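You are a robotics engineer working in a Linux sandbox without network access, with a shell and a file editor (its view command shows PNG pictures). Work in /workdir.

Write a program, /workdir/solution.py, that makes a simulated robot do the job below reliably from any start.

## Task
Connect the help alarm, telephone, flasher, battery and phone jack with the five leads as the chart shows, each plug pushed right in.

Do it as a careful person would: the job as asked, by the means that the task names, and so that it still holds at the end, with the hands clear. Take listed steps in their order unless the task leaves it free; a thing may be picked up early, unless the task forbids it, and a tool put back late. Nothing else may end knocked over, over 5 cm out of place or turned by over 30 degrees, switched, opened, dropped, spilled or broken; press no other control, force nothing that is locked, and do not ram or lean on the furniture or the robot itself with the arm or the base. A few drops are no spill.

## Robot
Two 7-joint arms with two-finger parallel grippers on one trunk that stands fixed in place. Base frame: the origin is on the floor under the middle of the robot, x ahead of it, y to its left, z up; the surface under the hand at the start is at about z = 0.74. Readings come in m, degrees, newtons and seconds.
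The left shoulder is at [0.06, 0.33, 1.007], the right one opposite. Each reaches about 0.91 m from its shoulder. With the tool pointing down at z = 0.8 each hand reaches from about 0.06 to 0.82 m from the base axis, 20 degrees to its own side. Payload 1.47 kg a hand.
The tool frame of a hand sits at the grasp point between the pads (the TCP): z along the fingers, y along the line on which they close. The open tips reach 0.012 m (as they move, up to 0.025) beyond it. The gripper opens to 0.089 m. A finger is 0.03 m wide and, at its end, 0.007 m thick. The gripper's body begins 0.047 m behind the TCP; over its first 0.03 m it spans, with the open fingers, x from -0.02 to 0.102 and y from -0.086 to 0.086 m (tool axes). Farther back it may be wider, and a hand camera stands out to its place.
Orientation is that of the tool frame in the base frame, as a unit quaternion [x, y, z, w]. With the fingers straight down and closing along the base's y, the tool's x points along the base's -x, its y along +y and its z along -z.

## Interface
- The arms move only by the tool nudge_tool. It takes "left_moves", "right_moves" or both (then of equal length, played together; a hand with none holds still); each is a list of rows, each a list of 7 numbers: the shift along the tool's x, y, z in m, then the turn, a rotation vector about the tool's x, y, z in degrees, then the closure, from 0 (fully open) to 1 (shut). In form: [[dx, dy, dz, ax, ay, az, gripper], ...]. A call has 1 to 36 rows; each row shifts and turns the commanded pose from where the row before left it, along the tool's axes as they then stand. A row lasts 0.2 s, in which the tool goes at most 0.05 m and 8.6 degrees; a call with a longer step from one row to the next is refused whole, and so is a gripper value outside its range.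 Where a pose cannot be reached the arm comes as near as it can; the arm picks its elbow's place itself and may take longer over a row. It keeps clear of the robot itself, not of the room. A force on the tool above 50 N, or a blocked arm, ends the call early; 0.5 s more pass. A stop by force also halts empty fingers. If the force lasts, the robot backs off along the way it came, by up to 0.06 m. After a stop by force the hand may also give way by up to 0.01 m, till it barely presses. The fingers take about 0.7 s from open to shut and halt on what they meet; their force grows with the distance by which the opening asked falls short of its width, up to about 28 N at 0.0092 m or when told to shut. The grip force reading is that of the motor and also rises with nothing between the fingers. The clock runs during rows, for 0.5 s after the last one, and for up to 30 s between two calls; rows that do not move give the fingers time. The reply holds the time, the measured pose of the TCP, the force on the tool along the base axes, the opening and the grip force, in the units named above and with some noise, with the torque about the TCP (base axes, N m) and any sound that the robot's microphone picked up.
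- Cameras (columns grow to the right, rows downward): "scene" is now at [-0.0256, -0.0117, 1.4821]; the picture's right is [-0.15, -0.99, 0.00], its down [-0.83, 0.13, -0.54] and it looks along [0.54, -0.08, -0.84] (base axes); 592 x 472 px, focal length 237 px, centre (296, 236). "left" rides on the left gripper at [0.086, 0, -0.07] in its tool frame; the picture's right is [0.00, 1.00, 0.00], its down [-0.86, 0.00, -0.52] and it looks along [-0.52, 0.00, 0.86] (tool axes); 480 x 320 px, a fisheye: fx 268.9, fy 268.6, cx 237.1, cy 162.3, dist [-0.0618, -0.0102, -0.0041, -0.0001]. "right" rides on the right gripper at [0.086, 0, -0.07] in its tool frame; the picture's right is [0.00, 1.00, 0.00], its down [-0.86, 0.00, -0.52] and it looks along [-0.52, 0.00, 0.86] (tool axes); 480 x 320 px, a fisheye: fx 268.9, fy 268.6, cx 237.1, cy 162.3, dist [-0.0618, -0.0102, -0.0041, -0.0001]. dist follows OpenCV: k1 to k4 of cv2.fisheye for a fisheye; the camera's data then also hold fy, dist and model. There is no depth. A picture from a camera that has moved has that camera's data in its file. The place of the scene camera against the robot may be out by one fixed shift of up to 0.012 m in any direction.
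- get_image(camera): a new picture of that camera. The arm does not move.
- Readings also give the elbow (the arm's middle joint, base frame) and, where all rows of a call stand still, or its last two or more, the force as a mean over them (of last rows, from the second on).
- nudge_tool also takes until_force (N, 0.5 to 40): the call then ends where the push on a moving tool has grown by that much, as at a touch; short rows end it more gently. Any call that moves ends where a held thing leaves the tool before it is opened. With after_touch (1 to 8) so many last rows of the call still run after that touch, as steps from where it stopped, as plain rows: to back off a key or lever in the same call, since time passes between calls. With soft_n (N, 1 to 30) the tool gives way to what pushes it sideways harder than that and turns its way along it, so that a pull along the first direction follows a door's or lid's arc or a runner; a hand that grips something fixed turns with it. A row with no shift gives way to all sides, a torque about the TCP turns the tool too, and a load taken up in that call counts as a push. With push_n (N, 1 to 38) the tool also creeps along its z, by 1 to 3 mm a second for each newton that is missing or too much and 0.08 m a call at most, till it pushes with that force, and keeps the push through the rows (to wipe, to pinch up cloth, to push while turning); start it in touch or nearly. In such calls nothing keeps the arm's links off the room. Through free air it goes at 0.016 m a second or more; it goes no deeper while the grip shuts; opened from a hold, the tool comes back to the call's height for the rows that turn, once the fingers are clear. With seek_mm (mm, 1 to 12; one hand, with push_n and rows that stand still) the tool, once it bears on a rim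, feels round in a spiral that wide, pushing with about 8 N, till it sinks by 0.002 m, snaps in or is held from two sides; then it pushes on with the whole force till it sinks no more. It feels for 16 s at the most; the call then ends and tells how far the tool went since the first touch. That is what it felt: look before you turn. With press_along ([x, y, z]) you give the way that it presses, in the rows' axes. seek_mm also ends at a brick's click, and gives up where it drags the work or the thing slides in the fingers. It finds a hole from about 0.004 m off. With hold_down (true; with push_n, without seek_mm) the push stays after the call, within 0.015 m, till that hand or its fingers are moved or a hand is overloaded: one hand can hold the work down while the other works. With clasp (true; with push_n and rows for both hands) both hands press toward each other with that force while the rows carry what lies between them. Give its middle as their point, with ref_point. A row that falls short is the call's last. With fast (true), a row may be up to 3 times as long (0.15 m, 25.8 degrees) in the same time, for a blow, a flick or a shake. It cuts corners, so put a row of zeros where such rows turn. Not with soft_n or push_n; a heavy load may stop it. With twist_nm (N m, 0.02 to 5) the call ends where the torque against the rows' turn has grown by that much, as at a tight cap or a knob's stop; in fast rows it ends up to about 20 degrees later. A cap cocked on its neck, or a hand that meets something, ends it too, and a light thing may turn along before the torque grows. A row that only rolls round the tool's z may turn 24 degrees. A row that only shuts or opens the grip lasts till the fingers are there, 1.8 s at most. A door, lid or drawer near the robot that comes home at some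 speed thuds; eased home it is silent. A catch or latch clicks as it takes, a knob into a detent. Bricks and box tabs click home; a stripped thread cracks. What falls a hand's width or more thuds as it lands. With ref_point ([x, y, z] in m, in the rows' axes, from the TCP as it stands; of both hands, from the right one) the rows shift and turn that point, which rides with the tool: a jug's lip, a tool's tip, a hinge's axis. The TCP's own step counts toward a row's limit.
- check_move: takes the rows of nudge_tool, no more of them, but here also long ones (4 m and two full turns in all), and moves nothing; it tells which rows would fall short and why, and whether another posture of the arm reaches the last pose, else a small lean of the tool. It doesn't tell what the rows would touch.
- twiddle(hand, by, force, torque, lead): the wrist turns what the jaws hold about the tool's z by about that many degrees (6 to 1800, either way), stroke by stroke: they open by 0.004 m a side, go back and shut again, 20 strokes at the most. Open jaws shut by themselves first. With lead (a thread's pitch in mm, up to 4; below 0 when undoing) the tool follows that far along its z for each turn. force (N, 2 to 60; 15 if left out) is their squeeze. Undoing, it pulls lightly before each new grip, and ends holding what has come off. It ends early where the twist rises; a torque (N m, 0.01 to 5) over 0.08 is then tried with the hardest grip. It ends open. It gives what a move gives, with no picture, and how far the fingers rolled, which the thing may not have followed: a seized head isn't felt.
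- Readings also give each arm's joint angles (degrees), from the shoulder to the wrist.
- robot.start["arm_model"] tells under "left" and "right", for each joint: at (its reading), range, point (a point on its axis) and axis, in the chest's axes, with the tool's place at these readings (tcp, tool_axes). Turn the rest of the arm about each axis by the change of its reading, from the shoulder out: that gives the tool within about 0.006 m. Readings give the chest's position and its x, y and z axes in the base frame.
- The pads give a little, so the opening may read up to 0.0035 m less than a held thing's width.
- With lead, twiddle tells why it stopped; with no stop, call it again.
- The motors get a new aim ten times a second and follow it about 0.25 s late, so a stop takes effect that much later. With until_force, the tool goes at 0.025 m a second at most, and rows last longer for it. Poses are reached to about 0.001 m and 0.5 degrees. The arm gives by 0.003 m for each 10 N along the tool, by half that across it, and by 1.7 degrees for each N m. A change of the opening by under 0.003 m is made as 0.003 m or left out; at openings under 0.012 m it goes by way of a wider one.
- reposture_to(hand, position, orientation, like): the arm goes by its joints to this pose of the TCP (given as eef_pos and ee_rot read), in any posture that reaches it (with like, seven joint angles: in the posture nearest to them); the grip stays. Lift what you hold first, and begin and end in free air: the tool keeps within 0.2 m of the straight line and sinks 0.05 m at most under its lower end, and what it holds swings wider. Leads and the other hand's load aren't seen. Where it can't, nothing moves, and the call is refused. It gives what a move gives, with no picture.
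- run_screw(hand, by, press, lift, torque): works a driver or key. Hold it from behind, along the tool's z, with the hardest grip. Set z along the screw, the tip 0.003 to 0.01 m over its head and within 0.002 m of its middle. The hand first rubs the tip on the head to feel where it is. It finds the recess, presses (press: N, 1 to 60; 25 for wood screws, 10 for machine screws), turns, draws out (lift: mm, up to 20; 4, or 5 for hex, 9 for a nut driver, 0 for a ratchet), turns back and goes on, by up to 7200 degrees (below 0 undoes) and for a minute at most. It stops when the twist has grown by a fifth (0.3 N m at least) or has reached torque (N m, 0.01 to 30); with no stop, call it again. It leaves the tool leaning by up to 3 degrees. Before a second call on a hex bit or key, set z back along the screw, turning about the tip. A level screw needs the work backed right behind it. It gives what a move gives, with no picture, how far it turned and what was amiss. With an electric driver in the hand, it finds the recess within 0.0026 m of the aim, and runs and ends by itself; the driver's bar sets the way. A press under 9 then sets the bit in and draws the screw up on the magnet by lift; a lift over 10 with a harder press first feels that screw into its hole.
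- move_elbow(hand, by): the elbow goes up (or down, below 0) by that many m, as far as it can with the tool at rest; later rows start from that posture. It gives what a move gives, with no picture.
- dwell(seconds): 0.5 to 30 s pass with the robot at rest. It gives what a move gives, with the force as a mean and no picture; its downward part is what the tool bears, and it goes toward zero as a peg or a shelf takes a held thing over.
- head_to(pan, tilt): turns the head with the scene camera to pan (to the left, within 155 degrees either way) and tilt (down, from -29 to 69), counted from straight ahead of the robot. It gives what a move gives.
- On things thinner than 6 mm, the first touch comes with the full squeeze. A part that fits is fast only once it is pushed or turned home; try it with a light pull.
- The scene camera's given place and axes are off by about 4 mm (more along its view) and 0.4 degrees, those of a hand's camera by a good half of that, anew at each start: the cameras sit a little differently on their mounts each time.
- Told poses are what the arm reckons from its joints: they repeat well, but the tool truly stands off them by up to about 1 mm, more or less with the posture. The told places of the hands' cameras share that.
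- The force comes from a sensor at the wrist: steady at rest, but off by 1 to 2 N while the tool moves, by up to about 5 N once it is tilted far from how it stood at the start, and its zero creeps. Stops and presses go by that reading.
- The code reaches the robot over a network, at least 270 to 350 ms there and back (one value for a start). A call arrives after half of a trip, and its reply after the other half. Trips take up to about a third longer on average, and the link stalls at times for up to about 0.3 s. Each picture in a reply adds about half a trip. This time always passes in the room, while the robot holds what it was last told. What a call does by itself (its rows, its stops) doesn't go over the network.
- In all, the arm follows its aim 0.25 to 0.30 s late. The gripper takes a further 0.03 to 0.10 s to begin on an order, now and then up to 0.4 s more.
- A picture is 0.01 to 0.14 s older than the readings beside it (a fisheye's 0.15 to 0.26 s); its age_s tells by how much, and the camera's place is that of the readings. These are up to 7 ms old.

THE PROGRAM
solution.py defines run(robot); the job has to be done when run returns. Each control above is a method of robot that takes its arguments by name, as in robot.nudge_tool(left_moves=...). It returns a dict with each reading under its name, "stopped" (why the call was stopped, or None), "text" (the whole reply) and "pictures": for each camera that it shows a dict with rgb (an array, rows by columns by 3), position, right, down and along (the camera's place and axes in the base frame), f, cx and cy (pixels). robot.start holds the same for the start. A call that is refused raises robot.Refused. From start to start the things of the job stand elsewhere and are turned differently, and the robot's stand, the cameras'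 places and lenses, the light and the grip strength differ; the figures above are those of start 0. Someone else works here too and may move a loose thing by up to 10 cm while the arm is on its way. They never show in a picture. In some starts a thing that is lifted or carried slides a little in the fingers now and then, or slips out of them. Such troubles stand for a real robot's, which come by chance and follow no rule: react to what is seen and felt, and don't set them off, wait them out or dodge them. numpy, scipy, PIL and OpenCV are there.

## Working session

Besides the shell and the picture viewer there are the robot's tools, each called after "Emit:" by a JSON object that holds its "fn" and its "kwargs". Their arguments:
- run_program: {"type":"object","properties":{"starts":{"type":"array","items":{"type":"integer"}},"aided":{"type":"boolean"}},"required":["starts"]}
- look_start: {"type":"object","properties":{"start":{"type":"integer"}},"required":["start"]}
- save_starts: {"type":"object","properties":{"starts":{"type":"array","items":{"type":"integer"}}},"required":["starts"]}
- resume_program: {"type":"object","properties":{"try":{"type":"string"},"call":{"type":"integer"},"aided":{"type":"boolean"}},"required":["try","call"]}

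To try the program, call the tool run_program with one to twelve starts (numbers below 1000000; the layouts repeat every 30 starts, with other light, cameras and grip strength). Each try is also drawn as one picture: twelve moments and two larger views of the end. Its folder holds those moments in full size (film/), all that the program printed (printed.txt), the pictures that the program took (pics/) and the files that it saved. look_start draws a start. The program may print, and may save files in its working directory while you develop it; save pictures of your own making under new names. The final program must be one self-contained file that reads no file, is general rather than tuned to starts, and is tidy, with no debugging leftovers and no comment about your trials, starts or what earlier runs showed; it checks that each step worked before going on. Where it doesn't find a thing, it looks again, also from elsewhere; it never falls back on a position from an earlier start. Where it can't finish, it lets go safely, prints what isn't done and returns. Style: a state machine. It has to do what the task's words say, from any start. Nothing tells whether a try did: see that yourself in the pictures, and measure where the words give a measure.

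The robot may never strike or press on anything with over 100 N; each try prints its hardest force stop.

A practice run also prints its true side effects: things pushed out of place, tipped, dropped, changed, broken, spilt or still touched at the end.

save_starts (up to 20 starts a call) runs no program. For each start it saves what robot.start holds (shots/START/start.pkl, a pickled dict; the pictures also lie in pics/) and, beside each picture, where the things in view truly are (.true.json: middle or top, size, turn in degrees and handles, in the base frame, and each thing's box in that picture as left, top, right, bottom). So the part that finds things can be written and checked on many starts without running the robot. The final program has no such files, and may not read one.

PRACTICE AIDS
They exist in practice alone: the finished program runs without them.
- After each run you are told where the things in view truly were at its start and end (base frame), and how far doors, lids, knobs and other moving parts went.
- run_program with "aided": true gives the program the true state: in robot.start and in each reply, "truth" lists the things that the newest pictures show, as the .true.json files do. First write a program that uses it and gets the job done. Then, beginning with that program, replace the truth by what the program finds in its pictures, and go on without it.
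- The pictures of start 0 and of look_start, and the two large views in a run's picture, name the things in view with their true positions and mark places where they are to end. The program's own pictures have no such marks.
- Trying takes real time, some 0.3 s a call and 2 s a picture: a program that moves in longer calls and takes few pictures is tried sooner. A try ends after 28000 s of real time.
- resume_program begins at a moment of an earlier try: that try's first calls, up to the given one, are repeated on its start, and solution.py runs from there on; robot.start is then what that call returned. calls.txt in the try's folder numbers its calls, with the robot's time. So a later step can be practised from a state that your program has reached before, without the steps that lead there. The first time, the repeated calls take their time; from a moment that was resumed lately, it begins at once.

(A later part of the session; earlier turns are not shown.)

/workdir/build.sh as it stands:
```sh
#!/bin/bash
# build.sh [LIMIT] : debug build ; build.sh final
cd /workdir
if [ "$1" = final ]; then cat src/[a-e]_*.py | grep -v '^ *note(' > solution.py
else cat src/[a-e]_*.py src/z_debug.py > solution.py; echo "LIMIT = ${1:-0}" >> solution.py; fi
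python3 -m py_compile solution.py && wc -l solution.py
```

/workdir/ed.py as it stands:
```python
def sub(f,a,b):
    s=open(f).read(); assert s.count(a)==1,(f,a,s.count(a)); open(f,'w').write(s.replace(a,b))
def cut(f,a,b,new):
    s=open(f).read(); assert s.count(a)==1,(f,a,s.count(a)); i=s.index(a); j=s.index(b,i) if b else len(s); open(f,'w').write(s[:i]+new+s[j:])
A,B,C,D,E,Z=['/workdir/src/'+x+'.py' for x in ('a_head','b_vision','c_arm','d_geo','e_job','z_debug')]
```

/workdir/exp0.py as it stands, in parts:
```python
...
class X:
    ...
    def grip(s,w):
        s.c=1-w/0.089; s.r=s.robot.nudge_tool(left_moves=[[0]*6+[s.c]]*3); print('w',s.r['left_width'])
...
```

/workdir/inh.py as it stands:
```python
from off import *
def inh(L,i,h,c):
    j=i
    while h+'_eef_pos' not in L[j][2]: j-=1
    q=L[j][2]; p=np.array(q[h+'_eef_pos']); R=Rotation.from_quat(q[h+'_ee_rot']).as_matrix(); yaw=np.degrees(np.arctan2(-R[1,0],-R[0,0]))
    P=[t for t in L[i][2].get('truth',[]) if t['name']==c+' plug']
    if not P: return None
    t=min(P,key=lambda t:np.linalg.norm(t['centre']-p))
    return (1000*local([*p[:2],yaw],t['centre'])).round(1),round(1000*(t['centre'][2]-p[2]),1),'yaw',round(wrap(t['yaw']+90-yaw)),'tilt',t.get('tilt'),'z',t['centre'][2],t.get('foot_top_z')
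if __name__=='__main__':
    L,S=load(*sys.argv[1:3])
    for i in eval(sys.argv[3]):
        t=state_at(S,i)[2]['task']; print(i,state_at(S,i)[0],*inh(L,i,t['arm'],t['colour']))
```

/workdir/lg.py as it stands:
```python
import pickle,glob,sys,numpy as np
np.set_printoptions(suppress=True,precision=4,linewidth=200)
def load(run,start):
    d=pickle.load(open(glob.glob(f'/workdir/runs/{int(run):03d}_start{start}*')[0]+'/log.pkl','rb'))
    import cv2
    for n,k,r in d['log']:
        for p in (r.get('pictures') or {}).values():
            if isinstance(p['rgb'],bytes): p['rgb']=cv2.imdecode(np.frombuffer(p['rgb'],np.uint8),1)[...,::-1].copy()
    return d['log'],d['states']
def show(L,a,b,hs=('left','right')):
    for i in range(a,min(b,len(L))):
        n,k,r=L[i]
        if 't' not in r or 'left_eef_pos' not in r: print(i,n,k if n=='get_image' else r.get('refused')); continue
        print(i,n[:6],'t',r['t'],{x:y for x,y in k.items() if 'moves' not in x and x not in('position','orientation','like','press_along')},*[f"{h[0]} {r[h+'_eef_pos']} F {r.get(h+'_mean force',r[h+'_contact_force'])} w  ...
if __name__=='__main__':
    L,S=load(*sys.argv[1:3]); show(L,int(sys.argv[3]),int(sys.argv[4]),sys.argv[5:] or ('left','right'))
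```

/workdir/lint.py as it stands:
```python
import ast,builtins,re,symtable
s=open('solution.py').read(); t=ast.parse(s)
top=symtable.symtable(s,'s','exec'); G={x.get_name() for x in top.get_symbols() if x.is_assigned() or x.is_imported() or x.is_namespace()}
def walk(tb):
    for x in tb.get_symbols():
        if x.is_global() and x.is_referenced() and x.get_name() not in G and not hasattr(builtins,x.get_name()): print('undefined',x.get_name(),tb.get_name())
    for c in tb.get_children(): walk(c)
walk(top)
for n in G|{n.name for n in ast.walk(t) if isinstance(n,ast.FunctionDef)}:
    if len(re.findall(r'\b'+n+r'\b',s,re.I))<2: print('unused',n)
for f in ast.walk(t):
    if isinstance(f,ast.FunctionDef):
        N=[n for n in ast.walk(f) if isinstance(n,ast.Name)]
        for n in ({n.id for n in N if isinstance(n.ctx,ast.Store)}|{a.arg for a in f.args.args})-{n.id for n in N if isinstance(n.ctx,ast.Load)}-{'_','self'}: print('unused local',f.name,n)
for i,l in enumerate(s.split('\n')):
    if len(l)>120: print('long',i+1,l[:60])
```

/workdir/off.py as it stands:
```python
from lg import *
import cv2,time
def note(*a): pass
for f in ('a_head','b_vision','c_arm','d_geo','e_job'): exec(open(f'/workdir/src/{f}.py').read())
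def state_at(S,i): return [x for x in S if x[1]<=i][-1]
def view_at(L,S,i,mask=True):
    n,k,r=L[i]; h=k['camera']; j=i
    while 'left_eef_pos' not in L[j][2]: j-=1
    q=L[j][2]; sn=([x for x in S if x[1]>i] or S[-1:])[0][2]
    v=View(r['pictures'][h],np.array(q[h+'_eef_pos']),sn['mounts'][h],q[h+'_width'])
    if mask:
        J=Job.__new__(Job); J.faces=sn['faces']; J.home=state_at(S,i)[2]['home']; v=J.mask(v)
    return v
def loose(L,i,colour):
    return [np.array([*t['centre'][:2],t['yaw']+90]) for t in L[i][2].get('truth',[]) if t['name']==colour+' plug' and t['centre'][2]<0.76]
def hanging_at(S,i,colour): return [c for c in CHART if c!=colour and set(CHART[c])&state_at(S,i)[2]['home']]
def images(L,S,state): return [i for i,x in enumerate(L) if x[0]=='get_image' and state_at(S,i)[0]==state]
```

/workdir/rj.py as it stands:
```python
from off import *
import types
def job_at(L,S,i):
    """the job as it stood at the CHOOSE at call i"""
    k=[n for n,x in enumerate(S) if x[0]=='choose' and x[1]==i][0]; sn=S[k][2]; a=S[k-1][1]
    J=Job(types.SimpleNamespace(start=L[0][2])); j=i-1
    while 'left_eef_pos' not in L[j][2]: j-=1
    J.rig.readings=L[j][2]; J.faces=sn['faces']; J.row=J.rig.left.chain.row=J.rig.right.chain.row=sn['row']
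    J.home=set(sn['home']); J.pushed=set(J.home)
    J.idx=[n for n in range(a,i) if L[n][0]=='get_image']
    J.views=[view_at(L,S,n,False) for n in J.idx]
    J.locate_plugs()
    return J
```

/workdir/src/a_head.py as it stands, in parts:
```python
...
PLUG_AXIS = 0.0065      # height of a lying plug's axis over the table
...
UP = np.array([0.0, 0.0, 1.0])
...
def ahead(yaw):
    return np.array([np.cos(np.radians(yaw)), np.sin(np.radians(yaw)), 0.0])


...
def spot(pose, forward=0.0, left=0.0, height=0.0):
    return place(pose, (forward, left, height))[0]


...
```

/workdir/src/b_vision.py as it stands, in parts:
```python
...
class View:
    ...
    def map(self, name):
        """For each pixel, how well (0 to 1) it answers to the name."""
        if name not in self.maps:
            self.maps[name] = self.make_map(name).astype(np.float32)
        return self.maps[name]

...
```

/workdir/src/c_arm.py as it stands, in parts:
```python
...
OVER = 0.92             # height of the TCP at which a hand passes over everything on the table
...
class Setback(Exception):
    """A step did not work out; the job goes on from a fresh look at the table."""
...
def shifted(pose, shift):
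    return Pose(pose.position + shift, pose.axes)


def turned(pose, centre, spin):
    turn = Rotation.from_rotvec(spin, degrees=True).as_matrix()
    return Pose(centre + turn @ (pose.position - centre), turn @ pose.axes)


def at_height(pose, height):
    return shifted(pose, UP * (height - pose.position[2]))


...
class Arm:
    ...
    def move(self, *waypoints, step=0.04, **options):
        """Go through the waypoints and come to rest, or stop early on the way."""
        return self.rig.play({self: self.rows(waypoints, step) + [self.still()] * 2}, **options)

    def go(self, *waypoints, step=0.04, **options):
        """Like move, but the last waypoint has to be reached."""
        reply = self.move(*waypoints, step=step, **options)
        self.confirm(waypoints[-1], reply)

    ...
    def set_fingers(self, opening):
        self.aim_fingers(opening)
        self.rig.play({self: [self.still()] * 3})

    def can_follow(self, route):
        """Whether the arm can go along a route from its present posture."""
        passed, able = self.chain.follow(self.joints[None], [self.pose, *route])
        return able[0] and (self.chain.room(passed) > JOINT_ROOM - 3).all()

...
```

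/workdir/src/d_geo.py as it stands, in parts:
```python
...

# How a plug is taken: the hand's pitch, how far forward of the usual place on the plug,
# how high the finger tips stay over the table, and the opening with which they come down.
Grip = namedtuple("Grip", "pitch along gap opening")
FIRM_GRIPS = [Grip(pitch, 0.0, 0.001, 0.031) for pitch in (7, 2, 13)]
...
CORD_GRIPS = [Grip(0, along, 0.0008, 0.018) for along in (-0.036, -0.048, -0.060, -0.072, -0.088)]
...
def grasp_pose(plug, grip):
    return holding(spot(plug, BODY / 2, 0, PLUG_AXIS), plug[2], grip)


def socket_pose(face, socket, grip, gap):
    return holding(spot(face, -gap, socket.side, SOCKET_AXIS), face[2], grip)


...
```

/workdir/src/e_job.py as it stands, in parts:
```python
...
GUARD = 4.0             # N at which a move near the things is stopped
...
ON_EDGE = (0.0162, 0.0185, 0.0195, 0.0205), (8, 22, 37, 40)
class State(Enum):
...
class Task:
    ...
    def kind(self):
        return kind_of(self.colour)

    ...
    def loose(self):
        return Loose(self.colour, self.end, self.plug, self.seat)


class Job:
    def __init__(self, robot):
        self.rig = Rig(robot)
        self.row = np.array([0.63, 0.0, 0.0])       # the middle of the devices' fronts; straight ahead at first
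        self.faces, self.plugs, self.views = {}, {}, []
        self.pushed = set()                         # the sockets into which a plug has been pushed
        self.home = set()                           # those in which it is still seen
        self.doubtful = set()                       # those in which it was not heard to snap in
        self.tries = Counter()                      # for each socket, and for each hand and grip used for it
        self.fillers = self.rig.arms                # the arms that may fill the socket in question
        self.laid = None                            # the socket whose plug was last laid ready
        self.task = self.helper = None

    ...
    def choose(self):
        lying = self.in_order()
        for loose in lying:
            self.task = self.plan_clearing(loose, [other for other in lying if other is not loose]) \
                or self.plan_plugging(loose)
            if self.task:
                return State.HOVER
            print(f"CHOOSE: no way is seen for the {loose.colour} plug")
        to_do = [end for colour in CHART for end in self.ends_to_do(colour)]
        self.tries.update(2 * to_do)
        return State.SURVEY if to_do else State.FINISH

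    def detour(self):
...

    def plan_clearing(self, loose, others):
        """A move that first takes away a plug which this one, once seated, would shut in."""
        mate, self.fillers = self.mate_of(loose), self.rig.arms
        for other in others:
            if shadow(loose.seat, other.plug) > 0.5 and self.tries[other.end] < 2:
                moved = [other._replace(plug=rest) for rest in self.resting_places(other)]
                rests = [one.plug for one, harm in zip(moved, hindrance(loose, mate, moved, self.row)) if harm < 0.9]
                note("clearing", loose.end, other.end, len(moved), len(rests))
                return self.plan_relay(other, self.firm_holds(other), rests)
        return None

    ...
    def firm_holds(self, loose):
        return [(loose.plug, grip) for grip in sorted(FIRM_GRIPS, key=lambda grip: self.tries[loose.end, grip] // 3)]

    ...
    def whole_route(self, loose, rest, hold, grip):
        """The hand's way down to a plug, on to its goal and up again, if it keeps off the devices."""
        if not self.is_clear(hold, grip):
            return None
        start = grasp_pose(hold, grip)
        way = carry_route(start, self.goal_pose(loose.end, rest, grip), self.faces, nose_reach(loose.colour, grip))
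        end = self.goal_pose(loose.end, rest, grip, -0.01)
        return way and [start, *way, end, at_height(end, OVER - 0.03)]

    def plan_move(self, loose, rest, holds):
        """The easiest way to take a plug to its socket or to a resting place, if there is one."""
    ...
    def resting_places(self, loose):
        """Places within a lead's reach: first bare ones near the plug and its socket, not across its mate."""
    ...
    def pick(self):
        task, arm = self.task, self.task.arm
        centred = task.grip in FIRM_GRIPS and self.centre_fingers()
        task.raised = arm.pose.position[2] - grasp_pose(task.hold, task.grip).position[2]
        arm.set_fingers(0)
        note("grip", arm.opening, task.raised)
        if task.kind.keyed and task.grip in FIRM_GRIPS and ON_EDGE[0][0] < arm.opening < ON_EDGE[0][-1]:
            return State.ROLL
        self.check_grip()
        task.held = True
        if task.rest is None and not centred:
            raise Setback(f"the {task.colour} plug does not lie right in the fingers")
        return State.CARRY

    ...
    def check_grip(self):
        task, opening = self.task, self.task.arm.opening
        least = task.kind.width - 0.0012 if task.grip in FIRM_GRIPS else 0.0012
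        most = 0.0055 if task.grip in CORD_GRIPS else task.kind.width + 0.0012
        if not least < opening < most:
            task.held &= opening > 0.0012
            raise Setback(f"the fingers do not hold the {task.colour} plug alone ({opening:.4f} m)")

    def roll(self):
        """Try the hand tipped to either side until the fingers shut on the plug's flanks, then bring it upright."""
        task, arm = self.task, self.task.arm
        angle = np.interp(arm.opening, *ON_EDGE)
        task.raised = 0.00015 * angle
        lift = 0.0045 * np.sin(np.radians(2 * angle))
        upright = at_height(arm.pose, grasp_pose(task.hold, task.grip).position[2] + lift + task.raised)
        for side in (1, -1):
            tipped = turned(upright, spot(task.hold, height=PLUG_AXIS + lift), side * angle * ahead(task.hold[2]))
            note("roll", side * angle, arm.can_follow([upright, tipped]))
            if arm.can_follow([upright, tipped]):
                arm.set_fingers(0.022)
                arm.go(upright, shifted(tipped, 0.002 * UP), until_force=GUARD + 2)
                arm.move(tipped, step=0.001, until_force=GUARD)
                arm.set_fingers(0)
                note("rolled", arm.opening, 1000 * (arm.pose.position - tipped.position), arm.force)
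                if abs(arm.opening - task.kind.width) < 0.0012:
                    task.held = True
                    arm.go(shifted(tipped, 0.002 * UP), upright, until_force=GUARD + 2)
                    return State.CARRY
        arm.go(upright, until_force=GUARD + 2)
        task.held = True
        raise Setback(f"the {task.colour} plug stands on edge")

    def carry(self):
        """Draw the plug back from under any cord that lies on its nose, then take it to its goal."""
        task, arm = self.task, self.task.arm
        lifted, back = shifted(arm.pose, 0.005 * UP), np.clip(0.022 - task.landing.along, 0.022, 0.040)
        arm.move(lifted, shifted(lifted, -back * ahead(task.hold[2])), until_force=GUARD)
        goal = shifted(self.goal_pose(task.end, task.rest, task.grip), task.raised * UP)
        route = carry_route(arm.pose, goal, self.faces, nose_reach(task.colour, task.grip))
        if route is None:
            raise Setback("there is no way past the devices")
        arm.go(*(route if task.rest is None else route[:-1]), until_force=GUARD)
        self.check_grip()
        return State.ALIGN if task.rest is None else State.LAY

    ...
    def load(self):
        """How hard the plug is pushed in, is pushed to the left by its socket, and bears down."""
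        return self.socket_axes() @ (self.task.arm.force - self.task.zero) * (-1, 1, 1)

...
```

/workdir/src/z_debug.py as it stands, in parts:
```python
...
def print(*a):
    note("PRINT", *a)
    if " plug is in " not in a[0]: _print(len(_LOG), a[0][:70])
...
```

```bash
cd /workdir && python3 nt.py 25 53 | grep -v "order\|^SURV\|^RECO\|^LAND\|^ROLL\|landings\| hover" | cut -c1-200; python3 lg.py 25 53 77 83 left | cut -c1-150;python3 lg.py 25 53 156 162 left | cut -c1-150
```

```text
  2 centre [-26.3988  11.4911] 25.00 0.53 0.0121
  2 PRINT PICK: the grey plug is not between the fingers
HOVER call 11 t 1276 real 68 grey [phone jack LINE] left [ 0.4163  0.2962 20.8   ] [ 0.3626  0.2436 -4.98  ] [7 0.0000 0.0010 0.0310] 1.21 [  49.  -35.  -35.  144.  -27.   63. -130.]
  17 land [7 0.0440 0.0010 0.0310] -0.0003
  19 centre [ 5.9774 -4.299 ] -9.50 0.73 0.98
  21 centre [0.5 4. ] 0.0000 0.71 0.99
  22 grip 0.0200 0.0003
  22 roll 38.50 True
  26 rolled 0.0151 [ 0.3919  0.5485 -0.0893] [-0.01 -0.29  0.86]
LAY call 29 t 1332 real 215
HOVER call 40 t 1355 real 273 grey [phone jack LINE] left [ 0.353   0.2403 -2.    ] None [7 0.0000 0.0010 0.0310] 2.22 [ 143.   60. -137.  150.   39.   76.  160.]
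  46 land [7 0.0540 0.0010 0.0000] 0.0002
  49 centre [5.3989 0.4419] 3.00 0.76 0.98
  51 centre [ 0.2154 -0.2786] 1.50 0.75 0.98
  52 grip 0.0200 0.0004
  52 roll 38.50 False
  52 roll -38.50 False
  53 PRINT ROLL: the grey plug stands on edge
HOVER call 65 t 1426 real 452 grey [phone jack LINE] left [ 0.466   0.2752 -6.    ] None [2 0.0000 0.0010 0.0310] 1.09 [ 116.   34. -119.  130.   32.   69.  155.]
  71 land [2 0.0380 0.0010 0.0190] -0.0001
  74 centre [ 5.6997 -2.7209] -1.50 0.76 1.00
  76 centre [-0.3172  0.2428] -3.00 0.75 1.00
  77 grip 0.0195 0.0006
  77 roll 37.00 False
  77 roll -37.00 True
  81 rolled 0.0135 [-0.4246  0.1984  0.5769] [-0.57 -0.46  1.18]
  82 ! nudge_tool [row 3 l changed]
  82 PRINT ROLL: the left hand did not get where it was sent ([row 3 l changed]
HOVER call 91 t 1490 real 587 grey [phone jack LINE] left [  0.4635   0.2702 -11.5   ] None [2 0.0000 0.0010 0.0310] 0.86 [ 118.   34. -120.  130.   32.   69.  151.]
  97 land [2 0.0440 0.0010 0.0310] 0.0006
  99 centre [6.4997 0.7209] 1.50 0.75 1.00
  101 centre [-0.6003  0.0209] 1.50 0.75 1.00
  102 grip 0.0195 0.0002
  102 roll 37.00 False
  102 roll -37.00 True
  106 rolled 0.0135 [-0.0459 -0.6671 -0.7522] [-0.4  -0.47  1.36]
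  107 PRINT ROLL: the grey plug stands on edge
  110 ! nudge_tool [row 6 l changed]
HOVER call 119 t 1564 real 781 grey [phone jack LINE] left [ 0.466   0.3127 13.7   ] None [13 0.0000 0.0010 0.0310] 1.04 [  61.  -37.  -49.  140.  -40.   60. -132.]
DETOUR call 123 t 1574 real 795
HOVER call 123 t 1574 real 803 grey [phone jack LINE] left [ 0.4695  0.3147 17.5   ] [ 0.3482  0.2433 -4.56  ] [0 -0.0360 0.0008 0.0180] 2.21 [  26.  -21.  -19.  136.   -7.   64. -150.]
  128 holds [[-0.0250 0] [-0.0360 0] [-0.0480 0] [-0.0600 31] [-0.0720 80]]
  130 land [0 -0.0250 0.0035 0.0180] -0.0002
  131 grip 0.0081 -0.0002
LAY call 133 t 1610 real 915
HOVER call 144 t 1633 real 977 grey [phone jack LINE] left [ 0.3463  0.2431 -6.2   ] None [2 0.0000 0.0010 0.0310] 1.54 [ 140.   56. -136.  147.   37.   80.  156.]
  150 ! nudge_tool [row 9 l changed]
  150 land [2 0.0380 0.0010 0.0190] -0.0004
  153 centre [ 5.9 -1.6] 0.0000 0.75 0.97
  155 centre [-0.0003 -0.0209] -1.50 0.73 0.93
  156 grip 0.0195 0.0002
  156 roll 37.00 False
  156 roll -37.00 True
  160 rolled 0.0133 [-0.3262 -0.4477 -0.0001] [-0.81 -0.6   1.23]
  161 ! nudge_tool [row 3 l changed]
  161 PRINT ROLL: the left hand did not get where it was sent ([row 3 l changed]
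FINISH call 170 t 1697 real 1091
  170 PRINT not done: the grey lead is not in LINE of the phone jack
77 nudge_ t 1460.0 {} l [0.464, 0.2699, 0.7671] F [-0.5, -0.21, 0.91] w 0.0221  
78 nudge_ t 1462.6 {'until_force': 6.0} l [0.4663, 0.2851, 0.7733] F [-0.54, -0.83, 1.0] w 0.0221  
79 nudge_ t 1464.5 {'until_force': 4.0} l [0.4653, 0.2854, 0.772] F [-0.57, -0.41, 1.17] w 0.0221  
80 nudge_ t 1466.1 {} l [0.4654, 0.2854, 0.7719] F [-0.57, -0.46, 1.18] w 0.0135  
81 nudge_ t 1467.5 {'until_force': 6.0} l [0.4652, 0.2818, 0.7738] F [-0.3, 0.2, 1.3] w 0.0135 stopped in row 3 (left hand): the force on the tool cha
82 nudge_ t 1469.1 {} l [0.4652, 0.2818, 0.7738] F [-0.39, -0.18, 0.94] w 0.0273  
156 nudge_ t 1667.6 {} l [0.3495, 0.2388, 0.7667] F [-0.4, -0.46, 1.0] w 0.0221  
157 nudge_ t 1670.2 {'until_force': 6.0} l [0.3514, 0.2547, 0.7736] F [-0.56, -0.68, 0.75] w 0.0221  
158 nudge_ t 1672.1 {'until_force': 4.0} l [0.3515, 0.2538, 0.7711] F [-0.9, -0.49, 1.12] w 0.0221  
159 nudge_ t 1673.7 {} l [0.3511, 0.2536, 0.7712] F [-0.81, -0.6, 1.23] w 0.0133  
160 nudge_ t 1675.1 {'until_force': 6.0} l [0.3513, 0.2535, 0.7719] F [-0.7, 0.4, 1.8] w 0.0133 stopped in row 3 (left hand): the force on the tool ch
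161 nudge_ t 1676.7 {} l [0.3511, 0.2517, 0.772] F [-0.77, -0.4, 1.48] w 0.0268  
```

```bash
cd /workdir && python3 - <<'E'
from ed import *
sub(D,'''def socket_pose(''','''def edge_grasp(plug, grip, angle):
    """The hand's pose round the upper half of a plug that is tipped by an angle, and with that plug set upright."""
    lift = 0.0045 * np.sin(np.radians(2 * abs(angle)))
    upright = shifted(grasp_pose(plug, grip), (lift + EDGE_RAISE * abs(angle)) * UP)
    return turned(upright, spot(plug, height=PLUG_AXIS + lift), angle * ahead(plug[2])), upright


def socket_pose(''')
sub(D,'''
# How a plug is taken''','''EDGE_RAISE = 0.00015    # the fingers take a plug so much higher for each degree that it is tipped

# How a plug is taken''')
sub(E,'''        self.tries = Counter() ''','''        self.tipped = {}                            # the angles by which their plugs are taken to stand on edge
        self.tries = Counter() ''')
cut(E,'    def roll(self):','    def carry(self):','''    def roll(self):
        """Tip the hand like the plug, grip and come upright; a wrong width means that it is tipped the other way."""
        task, arm = self.task, self.task.arm
        angle = self.tipped[task.end] = np.copysign(np.interp(arm.opening, *ON_EDGE), self.tipped.get(task.end, 1))
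        tipped, upright = edge_grasp(task.hold, task.grip, angle)
        way = [upright, shifted(tipped, 0.003 * UP)]
        note("roll", angle, arm.can_follow(way))
        if arm.can_follow(way):
            arm.set_fingers(0.022)
            arm.go(*way, until_force=GUARD + 2)
            arm.move(tipped, step=0.001, until_force=GUARD)
            arm.set_fingers(0)
            note("rolled", arm.opening)
            task.held, task.raised = abs(arm.opening - task.kind.width) < 0.0012, EDGE_RAISE * abs(angle)
            if not task.held:
                self.tipped[task.end] = -angle
                arm.set_fingers(0.022)
            arm.go(*way[::-1], until_force=GUARD + 2)
        if not task.held:
            raise Setback(f"the {task.colour} plug stands on edge")
        return State.CARRY

''')
sub(E,'''        return way and [start, *way, end, at_height(end, OVER - 0.03)]''','''        tipping = edge_grasp(hold, grip, self.tipped[loose.end]) if loose.end in self.tipped and grip in FIRM_GRIPS else ()
        return way and [start, *tipping, *way, end, at_height(end, OVER - 0.03)]''')
sub(E,'''        self.check_grip()
        task.held = True
        if task.rest is None and not centred:''','''        self.check_grip()
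        task.held = True
        if task.grip in FIRM_GRIPS:
            self.tipped.pop(task.end, None)
        if task.rest is None and not centred:''')
E
cat > ev19.py <<'E'
from rj import *
L0,_=load(22,53); L,S=load(25,53); L[0][2]['arm_model']=L0[0][2]['arm_model']
for k,x in enumerate(S[:-2]):
    if x[0]=='choose':
      for a in (38,-38):
        J=job_at(L,S,x[1]); J.tipped[('phone jack','LINE')]=a; t0=time.time(); J.choose(); t=J.task
        print(x[1],a,t and (t.arm.name[0],t.grip[:2],t.plug.round(3),t.rest,np.degrees(t.joints).round()),'%.0fs'%(time.time()-t0))
E
python3 ev19.py
```

```text
11 38 ('l', (7, 0.0), array([ 0.416,  0.296, 20.8  ]), array([ 0.4586,  0.1349, -4.98  ]), array([  18.,  -29.,   -9.,  145.,   -9.,   58., -145.])) 7s
CHOOSE: no way is seen for the grey plug
11 -38 None 39s
40 38 ('r', (0, -0.025), array([ 0.353,  0.24 , -2.   ]), array([  0.4659,   0.1934, -32.14  ]), array([ 29.,  47.,  63.,  70., -41.,  85., -92.])) 6s
40 -38 ('l', (0, -0.025), array([ 0.353,  0.24 , -2.   ]), array([  0.4524,   0.2144, -32.14  ]), array([-38., -58.,  43., 148.,  35.,  83., 161.])) 6s
65 38 ('l', (2, 0.0), array([ 0.466,  0.275, -5.5  ]), None, array([-104.,   31.,  121.,  130.,  -29.,   68., -154.])) 0s
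65 -38 ('l', (7, 0.0), array([ 0.466,  0.275, -5.5  ]), None, array([ 123.,   36., -124.,  135.,   34.,   64.,  155.])) 0s
91 38 ('l', (7, 0.0), array([  0.463,   0.27 , -11.5  ]), None, array([-109.,   34.,  126.,  136.,  -32.,   63., -157.])) 0s
91 -38 ('l', (7, 0.0), array([  0.463,   0.27 , -11.5  ]), None, array([ 120.,   39., -122.,  135.,   38.,   66.,  146.])) 0s
CHOOSE: no way is seen for the grey plug
119 38 None 14s
119 -38 ('l', (0, -0.036), array([ 0.466,  0.313, 13.7  ]), array([  0.4449,   0.1353, -32.56  ]), array([  68.,  -37.,  -53.,  135.,  -30.,   72., -127.])) 11s
144 38 ('r', (2, 0.0), array([ 0.346,  0.243, -6.5  ]), array([  0.4665,   0.2138, -32.44  ]), array([ 29.,  51.,  67.,  66., -48.,  88., -87.])) 5s
144 -38 ('l', (13, 0.0), array([ 0.346,  0.243, -6.5  ]), None, array([-29., -64.,  38., 157.,  39.,  71., 157.])) 0s
```

```bash
cd /workdir && python3 - <<'E'
from ed import *
sub(E,'''        if task.grip in FIRM_GRIPS:
            self.tipped.pop(task.end, None)
''','')
sub(E,'if loose.end in self.tipped and grip in FIRM_GRIPS else ()','if rest is None and loose.end in self.tipped else ()')
sub(E,'if task.kind.keyed and task.grip in FIRM_GRIPS and ON_EDGE','if task.kind.keyed and task.rest is None and ON_EDGE')
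sub(E,'''        most = 0.0055 if task.grip in CORD_GRIPS else task.kind.width + 0.0012
''','''        most = 0.0055 if task.grip in CORD_GRIPS else task.kind.width + (0.0012 if task.rest is None else 0.0055)
''')
E
python3 ev19.py; python3 mkres.py 22 53 514 "J.first=State.PICK; J.tries[task.end]=0; globals().update(TRIES=8)"
```

```text
11 38 ('l', (7, 0.0), array([ 0.416,  0.296, 20.8  ]), array([ 0.4586,  0.1349, -4.98  ]), array([  15.,  -29.,   -6.,  145.,   -8.,   58., -146.])) 6s
CHOOSE: no way is seen for the grey plug
11 -38 None 36s
40 38 ('r', (2, 0.0), array([ 0.353,  0.24 , -2.   ]), array([  0.4659,   0.1934, -32.14  ]), array([ 30.,  48.,  60.,  67., -42.,  85., -94.])) 6s
40 -38 ('l', (0, -0.025), array([ 0.353,  0.24 , -2.   ]), array([  0.4524,   0.2144, -32.14  ]), array([-38., -58.,  43., 148.,  35.,  83., 161.])) 6s
65 38 ('l', (2, 0.0), array([ 0.466,  0.275, -5.5  ]), None, array([-104.,   31.,  121.,  130.,  -29.,   68., -154.])) 0s
65 -38 ('l', (7, 0.0), array([ 0.466,  0.275, -5.5  ]), None, array([ 123.,   36., -124.,  135.,   34.,   64.,  155.])) 0s
91 38 ('l', (7, 0.0), array([  0.463,   0.27 , -11.5  ]), None, array([-109.,   34.,  126.,  136.,  -32.,   63., -157.])) 0s
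91 -38 ('l', (7, 0.0), array([  0.463,   0.27 , -11.5  ]), None, array([ 120.,   39., -122.,  135.,   38.,   66.,  146.])) 0s
CHOOSE: no way is seen for the grey plug
119 38 None 15s
119 -38 ('l', (7, 0.0), array([ 0.466,  0.313, 13.7  ]), array([  0.4449,   0.1353, -32.56  ]), array([  69.,  -36.,  -56.,  135.,  -36.,   65., -134.])) 11s
144 38 ('r', (2, 0.0), array([ 0.346,  0.243, -6.5  ]), array([  0.4665,   0.2138, -32.44  ]), array([ 31.,  48.,  61.,  67., -43.,  86., -89.])) 5s
144 -38 ('l', (13, 0.0), array([ 0.346,  0.243, -6.5  ]), None, array([-29., -64.,  38., 157.,  39.,  71., 157.])) 0s
1922 solution.py
```

Emit:
{"fn": "resume_program", "kwargs": {"try": "022_start53", "call": 513, "aided": true}}

```text
start 53: the program ran to its end; ended at 1518 s after 111 calls; force stops 0; side effects: none; picture: runs/026_start53/film.png
truly, at the start (base frame, m): grey lead middle [0.317, 0.114, 0.744]; grey plug middle [0.438, 0.17, 0.746], turned -87.0 degrees; grey plug middle [0.442, 0.07, 0.746], turned -88.0 degrees; blue lead middle [0.319, 0.289, 0.743]; blue plug middle [0.445, 0.33, 0.746], turned -94.0 degrees; blue plug middle [0.438, 0.23, 0.746], turned -94.0 degrees; yellow lead middle [0.344, -0.444, 0.743]; yellow plug middle [0.418, -0.334, 0.746], turned -56.0 degrees; yellow plug middle [0.474, -0.416, 0.746], turned -56.0 degrees; red lead middle [0.346, 0.036, 0.743]; red plug middle [0.456, 0.106, 0.746], turned -80.0 degrees; red plug middle [0.474, 0.008, 0.746], turned -80.0 degrees; black lead middle [0.268, -0.143, 0.743]; black plug middle [0.397, -0.125, 0.746], turned -104.0 degrees; black plug middle [0.372, -0.222, 0.746], turned -104.0 degrees; backup power pack middle [0.586, -0.233, 0.784], turned -87.0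 degrees
truly, at the end (base frame, m): grey lead middle [0.456, 0.16, 0.767]; grey plug middle [0.538, 0.329, 0.776], turned -93.0 degrees; grey plug middle [0.52, 0.047, 0.776], turned -93.0 degrees; blue lead middle [0.41, 0.091, 0.758]; blue plug middle [0.538, 0.171, 0.776], turned -91.0 degrees; blue plug middle [0.517, -0.004, 0.776], turned -94.0 degrees; yellow lead middle [0.407, -0.201, 0.757]; yellow plug middle [0.514, -0.056, 0.776], turned -93.0 degrees; yellow plug middle [0.493, -0.361, 0.776], turned -95.0 degrees; red lead middle [0.437, -0.08, 0.763]; red plug middle [0.508, -0.107, 0.776], turned -97.0 degrees; red plug middle [0.491, -0.209, 0.776], turned -88.0 degrees; black lead middle [0.374, -0.34, 0.755]; black plug middle [0.494, -0.266, 0.776], turned -87.0 degrees; black plug middle [0.487, -0.417, 0.776], turned -94.0 degrees; backup power pack middle [0.586, -0.233, 0.784], turned -87.0 degrees
2 PICK: the grey plug is not between the fingers
47 ROLL: the grey plug stands on edge
home 10 calls 112 real 695
```

```bash
cd /workdir && python3 nt.py 26 53 | grep -v "order\|^SURV\|^RECO\|^LAND\|^ROLL\|landings\| hover" | cut -c1-200 | tail -22; python3 - <<'E'
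from ed import *
sub(E,'''            print(f"CHOOSE: no way is seen for the {loose.colour} plug")
''','''            print(f"CHOOSE: no way is seen for the {loose.colour} plug")
        self.task = next(filter(None, map(self.plan_shifting, lying)), None)
        if self.task:
            return State.HOVER
''')
sub(E,'''    def plan_clearing(''','''    def plan_shifting(self, loose):
        """Any move that lays a plug elsewhere, where a way may then be found for it."""
        rests = self.resting_places(loose)[self.tries[loose.end]::7]
        return next(filter(None, (self.plan_move(loose, rest, self.firm_holds(loose)) for rest in rests)), None)

    def plan_clearing(''')
E
python3 ev19.py | grep -A1 CHOOSE; ./build.sh final; python3 lint.py; ./build.sh 0; cp -r src bak/src_027
```

```text
  47 grip 0.0192 0.0009
  47 roll 32.50 False
  47 PRINT ROLL: the grey plug stands on edge
HOVER call 56 t 1403 real 350 grey [phone jack LINE] left [  0.4481   0.1265 -29.4   ] None [2 0.0000 0.0010 0.0310] 1.32 [ -74.   29.  111.  125.  -30.   67. -158.]
  62 land [2 0.0380 0.0010 0.0190] 0.0002
  65 centre [ 5.4 -1.7] 0.0000 0.73 0.95
  67 centre [0.4217 3.549 ] 2.00 0.72 0.87
  68 grip 0.0192 0.0003
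  68 roll 32.50 True
  72 rolled 0.0151
  76 align [0.0027 0.0011 0.    ] 0.89
    push -3.3:0,0,0 | 2.0:0,-0,0 | 4.4:0,0,-0 | 7.4:0,1,0 | 9.1:5,2,5 | 9.8:7,2,2 | 12.3:10,0,1 | 12.6:14,1,4 | 12.8:20,2,5
REGRIP call 86 t 1473 real 579
    push 13.1:23,1,2 | 9.6:0,0,-0 | 9.8:7,1,3 | 11.0:11,1,3 | 11.6:16,2,4 | 11.9:21,1,4 | 13.0:23,1,2 | 13.3:30,1,5 | 16.0:30,0,-0 | 16.3:36,0,1* | 16.3:40,0,3*
  102 ! nudge_tool [row 1 l changed]
  102 ! clinging
  103 ! nudge_tool [row 1 l changed]
  103 ! clinging
  104 ! nudge_tool [row 1 l changed]
  104 ! clinging
  105 PRINT the grey plug is in LINE of the phone jack
FINISH call 112 t 1516 real 695
CHOOSE: no way is seen for the grey plug
11 -38 ('l', (13, 0.0), array([ 0.416,  0.296, 20.8  ]), array([ 0.4224,  0.2384, -4.98  ]), array([  28.,  -34.,  -16.,  149.,  -20.,   55., -135.])) 43s
--
CHOOSE: no way is seen for the grey plug
119 38 ('l', (7, 0.0), array([ 0.466,  0.313, 13.7  ]), array([ 0.4678,  0.2338, 23.44  ]), array([  14.,  -19.,   -9.,  137.,   -6.,   55., -158.])) 17s
1848 solution.py
1930 solution.py
```

```bash
cd /workdir && python3 lg.py 26 53 84 106 left | cut -c1-130; python3 inh.py 26 53 '(76,80,83,85,88,89,92,95,96,97,98,99,100,101,104)'; python3 lg.py 22 100 64 74 right | cut -c1-130
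```

```text
84 nudge_ t 1471.5 {} l [0.5319, 0.3306, 0.802] F [-19.82, 2.77, 5.2] w 0.0148  
85 nudge_ t 1472.9 {} l [0.5322, 0.3307, 0.8021] F [-22.71, 1.58, 2.66] w 0.0148  
86 nudge_ t 1474.6 {} l [0.5315, 0.3307, 0.8015] F [-3.42, 0.19, 0.94] w 0.0148  
87 nudge_ t 1476.2 {} l [0.5324, 0.3305, 0.8015] F [-0.87, -0.27, 0.79] w 0.0229  
88 nudge_ t 1477.7 {} l [0.5284, 0.3303, 0.7997] F [-0.41, -0.67, 1.05] w 0.0229  
89 nudge_ t 1479.3 {} l [0.5285, 0.3307, 0.7997] F [-0.62, -0.16, 1.04] w 0.0151  
90 nudge_ t 1480.8 {} l [0.5287, 0.3307, 0.7998] F [-7.53, 1.27, 4.4] w 0.0151  
91 nudge_ t 1482.2 {} l [0.5299, 0.3305, 0.7999] F [-11.57, 1.1, 4.12] w 0.0151  
92 nudge_ t 1483.6 {} l [0.5305, 0.3305, 0.8001] F [-16.33, 2.28, 4.67] w 0.0151  
93 nudge_ t 1485.1 {} l [0.5308, 0.3305, 0.8003] F [-20.94, 2.14, 5.39] w 0.0151  
94 nudge_ t 1486.5 {} l [0.5319, 0.3305, 0.8002] F [-23.31, 1.86, 2.61] w 0.0151  
95 nudge_ t 1488.0 {} l [0.5322, 0.3305, 0.8002] F [-30.22, 2.78, 5.96] w 0.0151  
96 nudge_ t 1489.4 {} l [0.5349, 0.3306, 0.7998] F [-29.95, 1.82, 1.01] w 0.0148  
97 nudge_ t 1490.8 {} l [0.5352, 0.3305, 0.7995] F [-36.77, 2.47, 2.47] w 0.0148  snap
98 nudge_ t 1492.3 {} l [0.5352, 0.3305, 0.7995] F [-40.35, 3.01, 4.39] w 0.0148  
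99 nudge_ t 1494.1 {} l [0.535, 0.3306, 0.7993] F [-3.14, 0.48, 1.75] w 0.0148  
100 nudge_ t 1495.8 {} l [0.5345, 0.3283, 0.7993] F [-4.07, -1.23, 1.37] w 0.0255  
101 nudge_ t 1497.1 {'until_force': 4.0} l [0.5348, 0.3296, 0.8029] F [-1.2, -0.6, 0.7] w 0.026 stopped in row 1 (left hand): the 
102 nudge_ t 1498.7 {'until_force': 4.0} l [0.5347, 0.3305, 0.8116] F [-2.0, 0.1, 1.7] w 0.026 stopped in row 1 (left hand): the f
103 nudge_ t 1500.2 {'until_force': 4.0} l [0.5347, 0.3303, 0.8167] F [-1.4, -0.3, 1.0] w 0.026 stopped in row 1 (left hand): the 
104 nudge_ t 1507.5 {'until_force': 4.0} l [0.5348, 0.3302, 0.9701] F [-0.23, -0.43, 0.77] w 0.026  
105 repost t 1511.3 {'hand': 'left'} l [0.367, 0.1721, 0.9996] F [-0.5, -0.4, 0.9] w 0.026  
76 align [ 1.2 -0.6] -24.2 yaw -1 tilt 86 z 0.777 [0.769, 0.785]
80 push [ 0.9 -0.6] -23.9 yaw 0 tilt 86 z 0.778 [0.769, 0.786]
83 push [ 0.3 -0.5] -23.9 yaw 0 tilt 85 z 0.778 [0.769, 0.787]
85 push [-0.1 -0.7] -24.1 yaw 0 tilt 84 z 0.778 [0.769, 0.787]
88 regrip [ 3.8 -2. ] -22.7 yaw 4 tilt 88 z 0.777 [0.769, 0.784]
89 regrip [ 3.5 -0.4] -22.7 yaw 0 tilt 88 z 0.777 [0.769, 0.784]
92 push [ 3.5 -0.2] -23.1 yaw 0 tilt 87 z 0.777 [0.769, 0.785]
95 push [ 2.8 -0.3] -23.2 yaw 0 tilt 86 z 0.777 [0.769, 0.785]
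96 push [ 2.1 -0.4] -22.8 yaw 0 tilt 88 z 0.777 [0.769, 0.784]
97 push [ 2.9 -1.3] -23.5 yaw 0 tilt 89 z 0.776 [0.769, 0.784]
98 seat [ 2.9 -1.3] -23.5 yaw 0 tilt 89 z 0.776 [0.769, 0.783]
99 seat [ 3.  -0.4] -23.3 yaw 0 tilt 89 z 0.776 [0.769, 0.783]
100 release [3.4 1. ] -23.3 yaw 2 tilt 89 z 0.776 [0.769, 0.783]
101 release [ 3.2 -0.3] -26.9 yaw 2 tilt 89 z 0.776 [0.769, 0.783]
104 release [ 3.3 -0.9] -194.1 yaw 2 tilt 89 z 0.776 [0.769, 0.783]
64 nudge_ t 141.5 {} r [0.6256, -0.1739, 0.7972] F [-18.68, -3.26, 1.9] w 0.0128  
65 nudge_ t 142.9 {} r [0.6254, -0.1739, 0.7969] F [-2.64, -0.9, -1.32] w 0.0128  
66 nudge_ t 144.6 {} r [0.626, -0.1737, 0.7972] F [-0.54, 0.19, -0.34] w 0.0256  
67 nudge_ t 146.6 {} r [0.626, -0.1735, 0.797] F [-0.35, 0.36, -0.07] w 0.0256  
68 nudge_ t 150.2 {} r [0.626, -0.1736, 0.797] F [-0.55, 0.3, -0.06] w 0.0256  
69 nudge_ t 153.0 {'until_force': 4.0} r [0.6259, -0.1738, 0.8383] F [0.1, 0.2, 0.1] w 0.0256 stopped in row 2 (right hand): the f
70 nudge_ t 154.7 {} r [0.6258, -0.1741, 0.8379] F [0.11, 0.32, -0.09] w 0.0137  
71 nudge_ t 161.3 {'until_force': 4.0} r [0.6263, -0.1733, 0.9702] F [0.14, 0.25, -0.14] w 0.0137  
72 repost t 163.9 {'hand': 'left'} r [0.6263, -0.1734, 0.9701] F [0.2, 0.6, -0.4] w 0.0137  
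73 repost t 167.8 {'hand': 'right'} r [0.4626, -0.155, 0.9998] F [0.4, 0.3, -0.3] w 0.0137  
```

```bash
cd /workdir && python3 - <<'E'
from ed import *
sub(D,'''    upright = shifted(grasp_pose(plug, grip), (lift + EDGE_RAISE * abs(angle)) * UP)''','''    upright = shifted(grasp_pose(plug, grip), lift * UP + EDGE_RAISE * abs(angle) * (UP - ahead(plug[2])))''')
sub(D,'# the fingers take a plug so much higher for each degree that it is tipped','# for each degree that a plug is tipped, it seems so far ahead and is taken so much higher')
E
./build.sh final; python3 lint.py; ./build.sh 0; cp src/* bak/src_027/
```

```text
1848 solution.py
1930 solution.py
```

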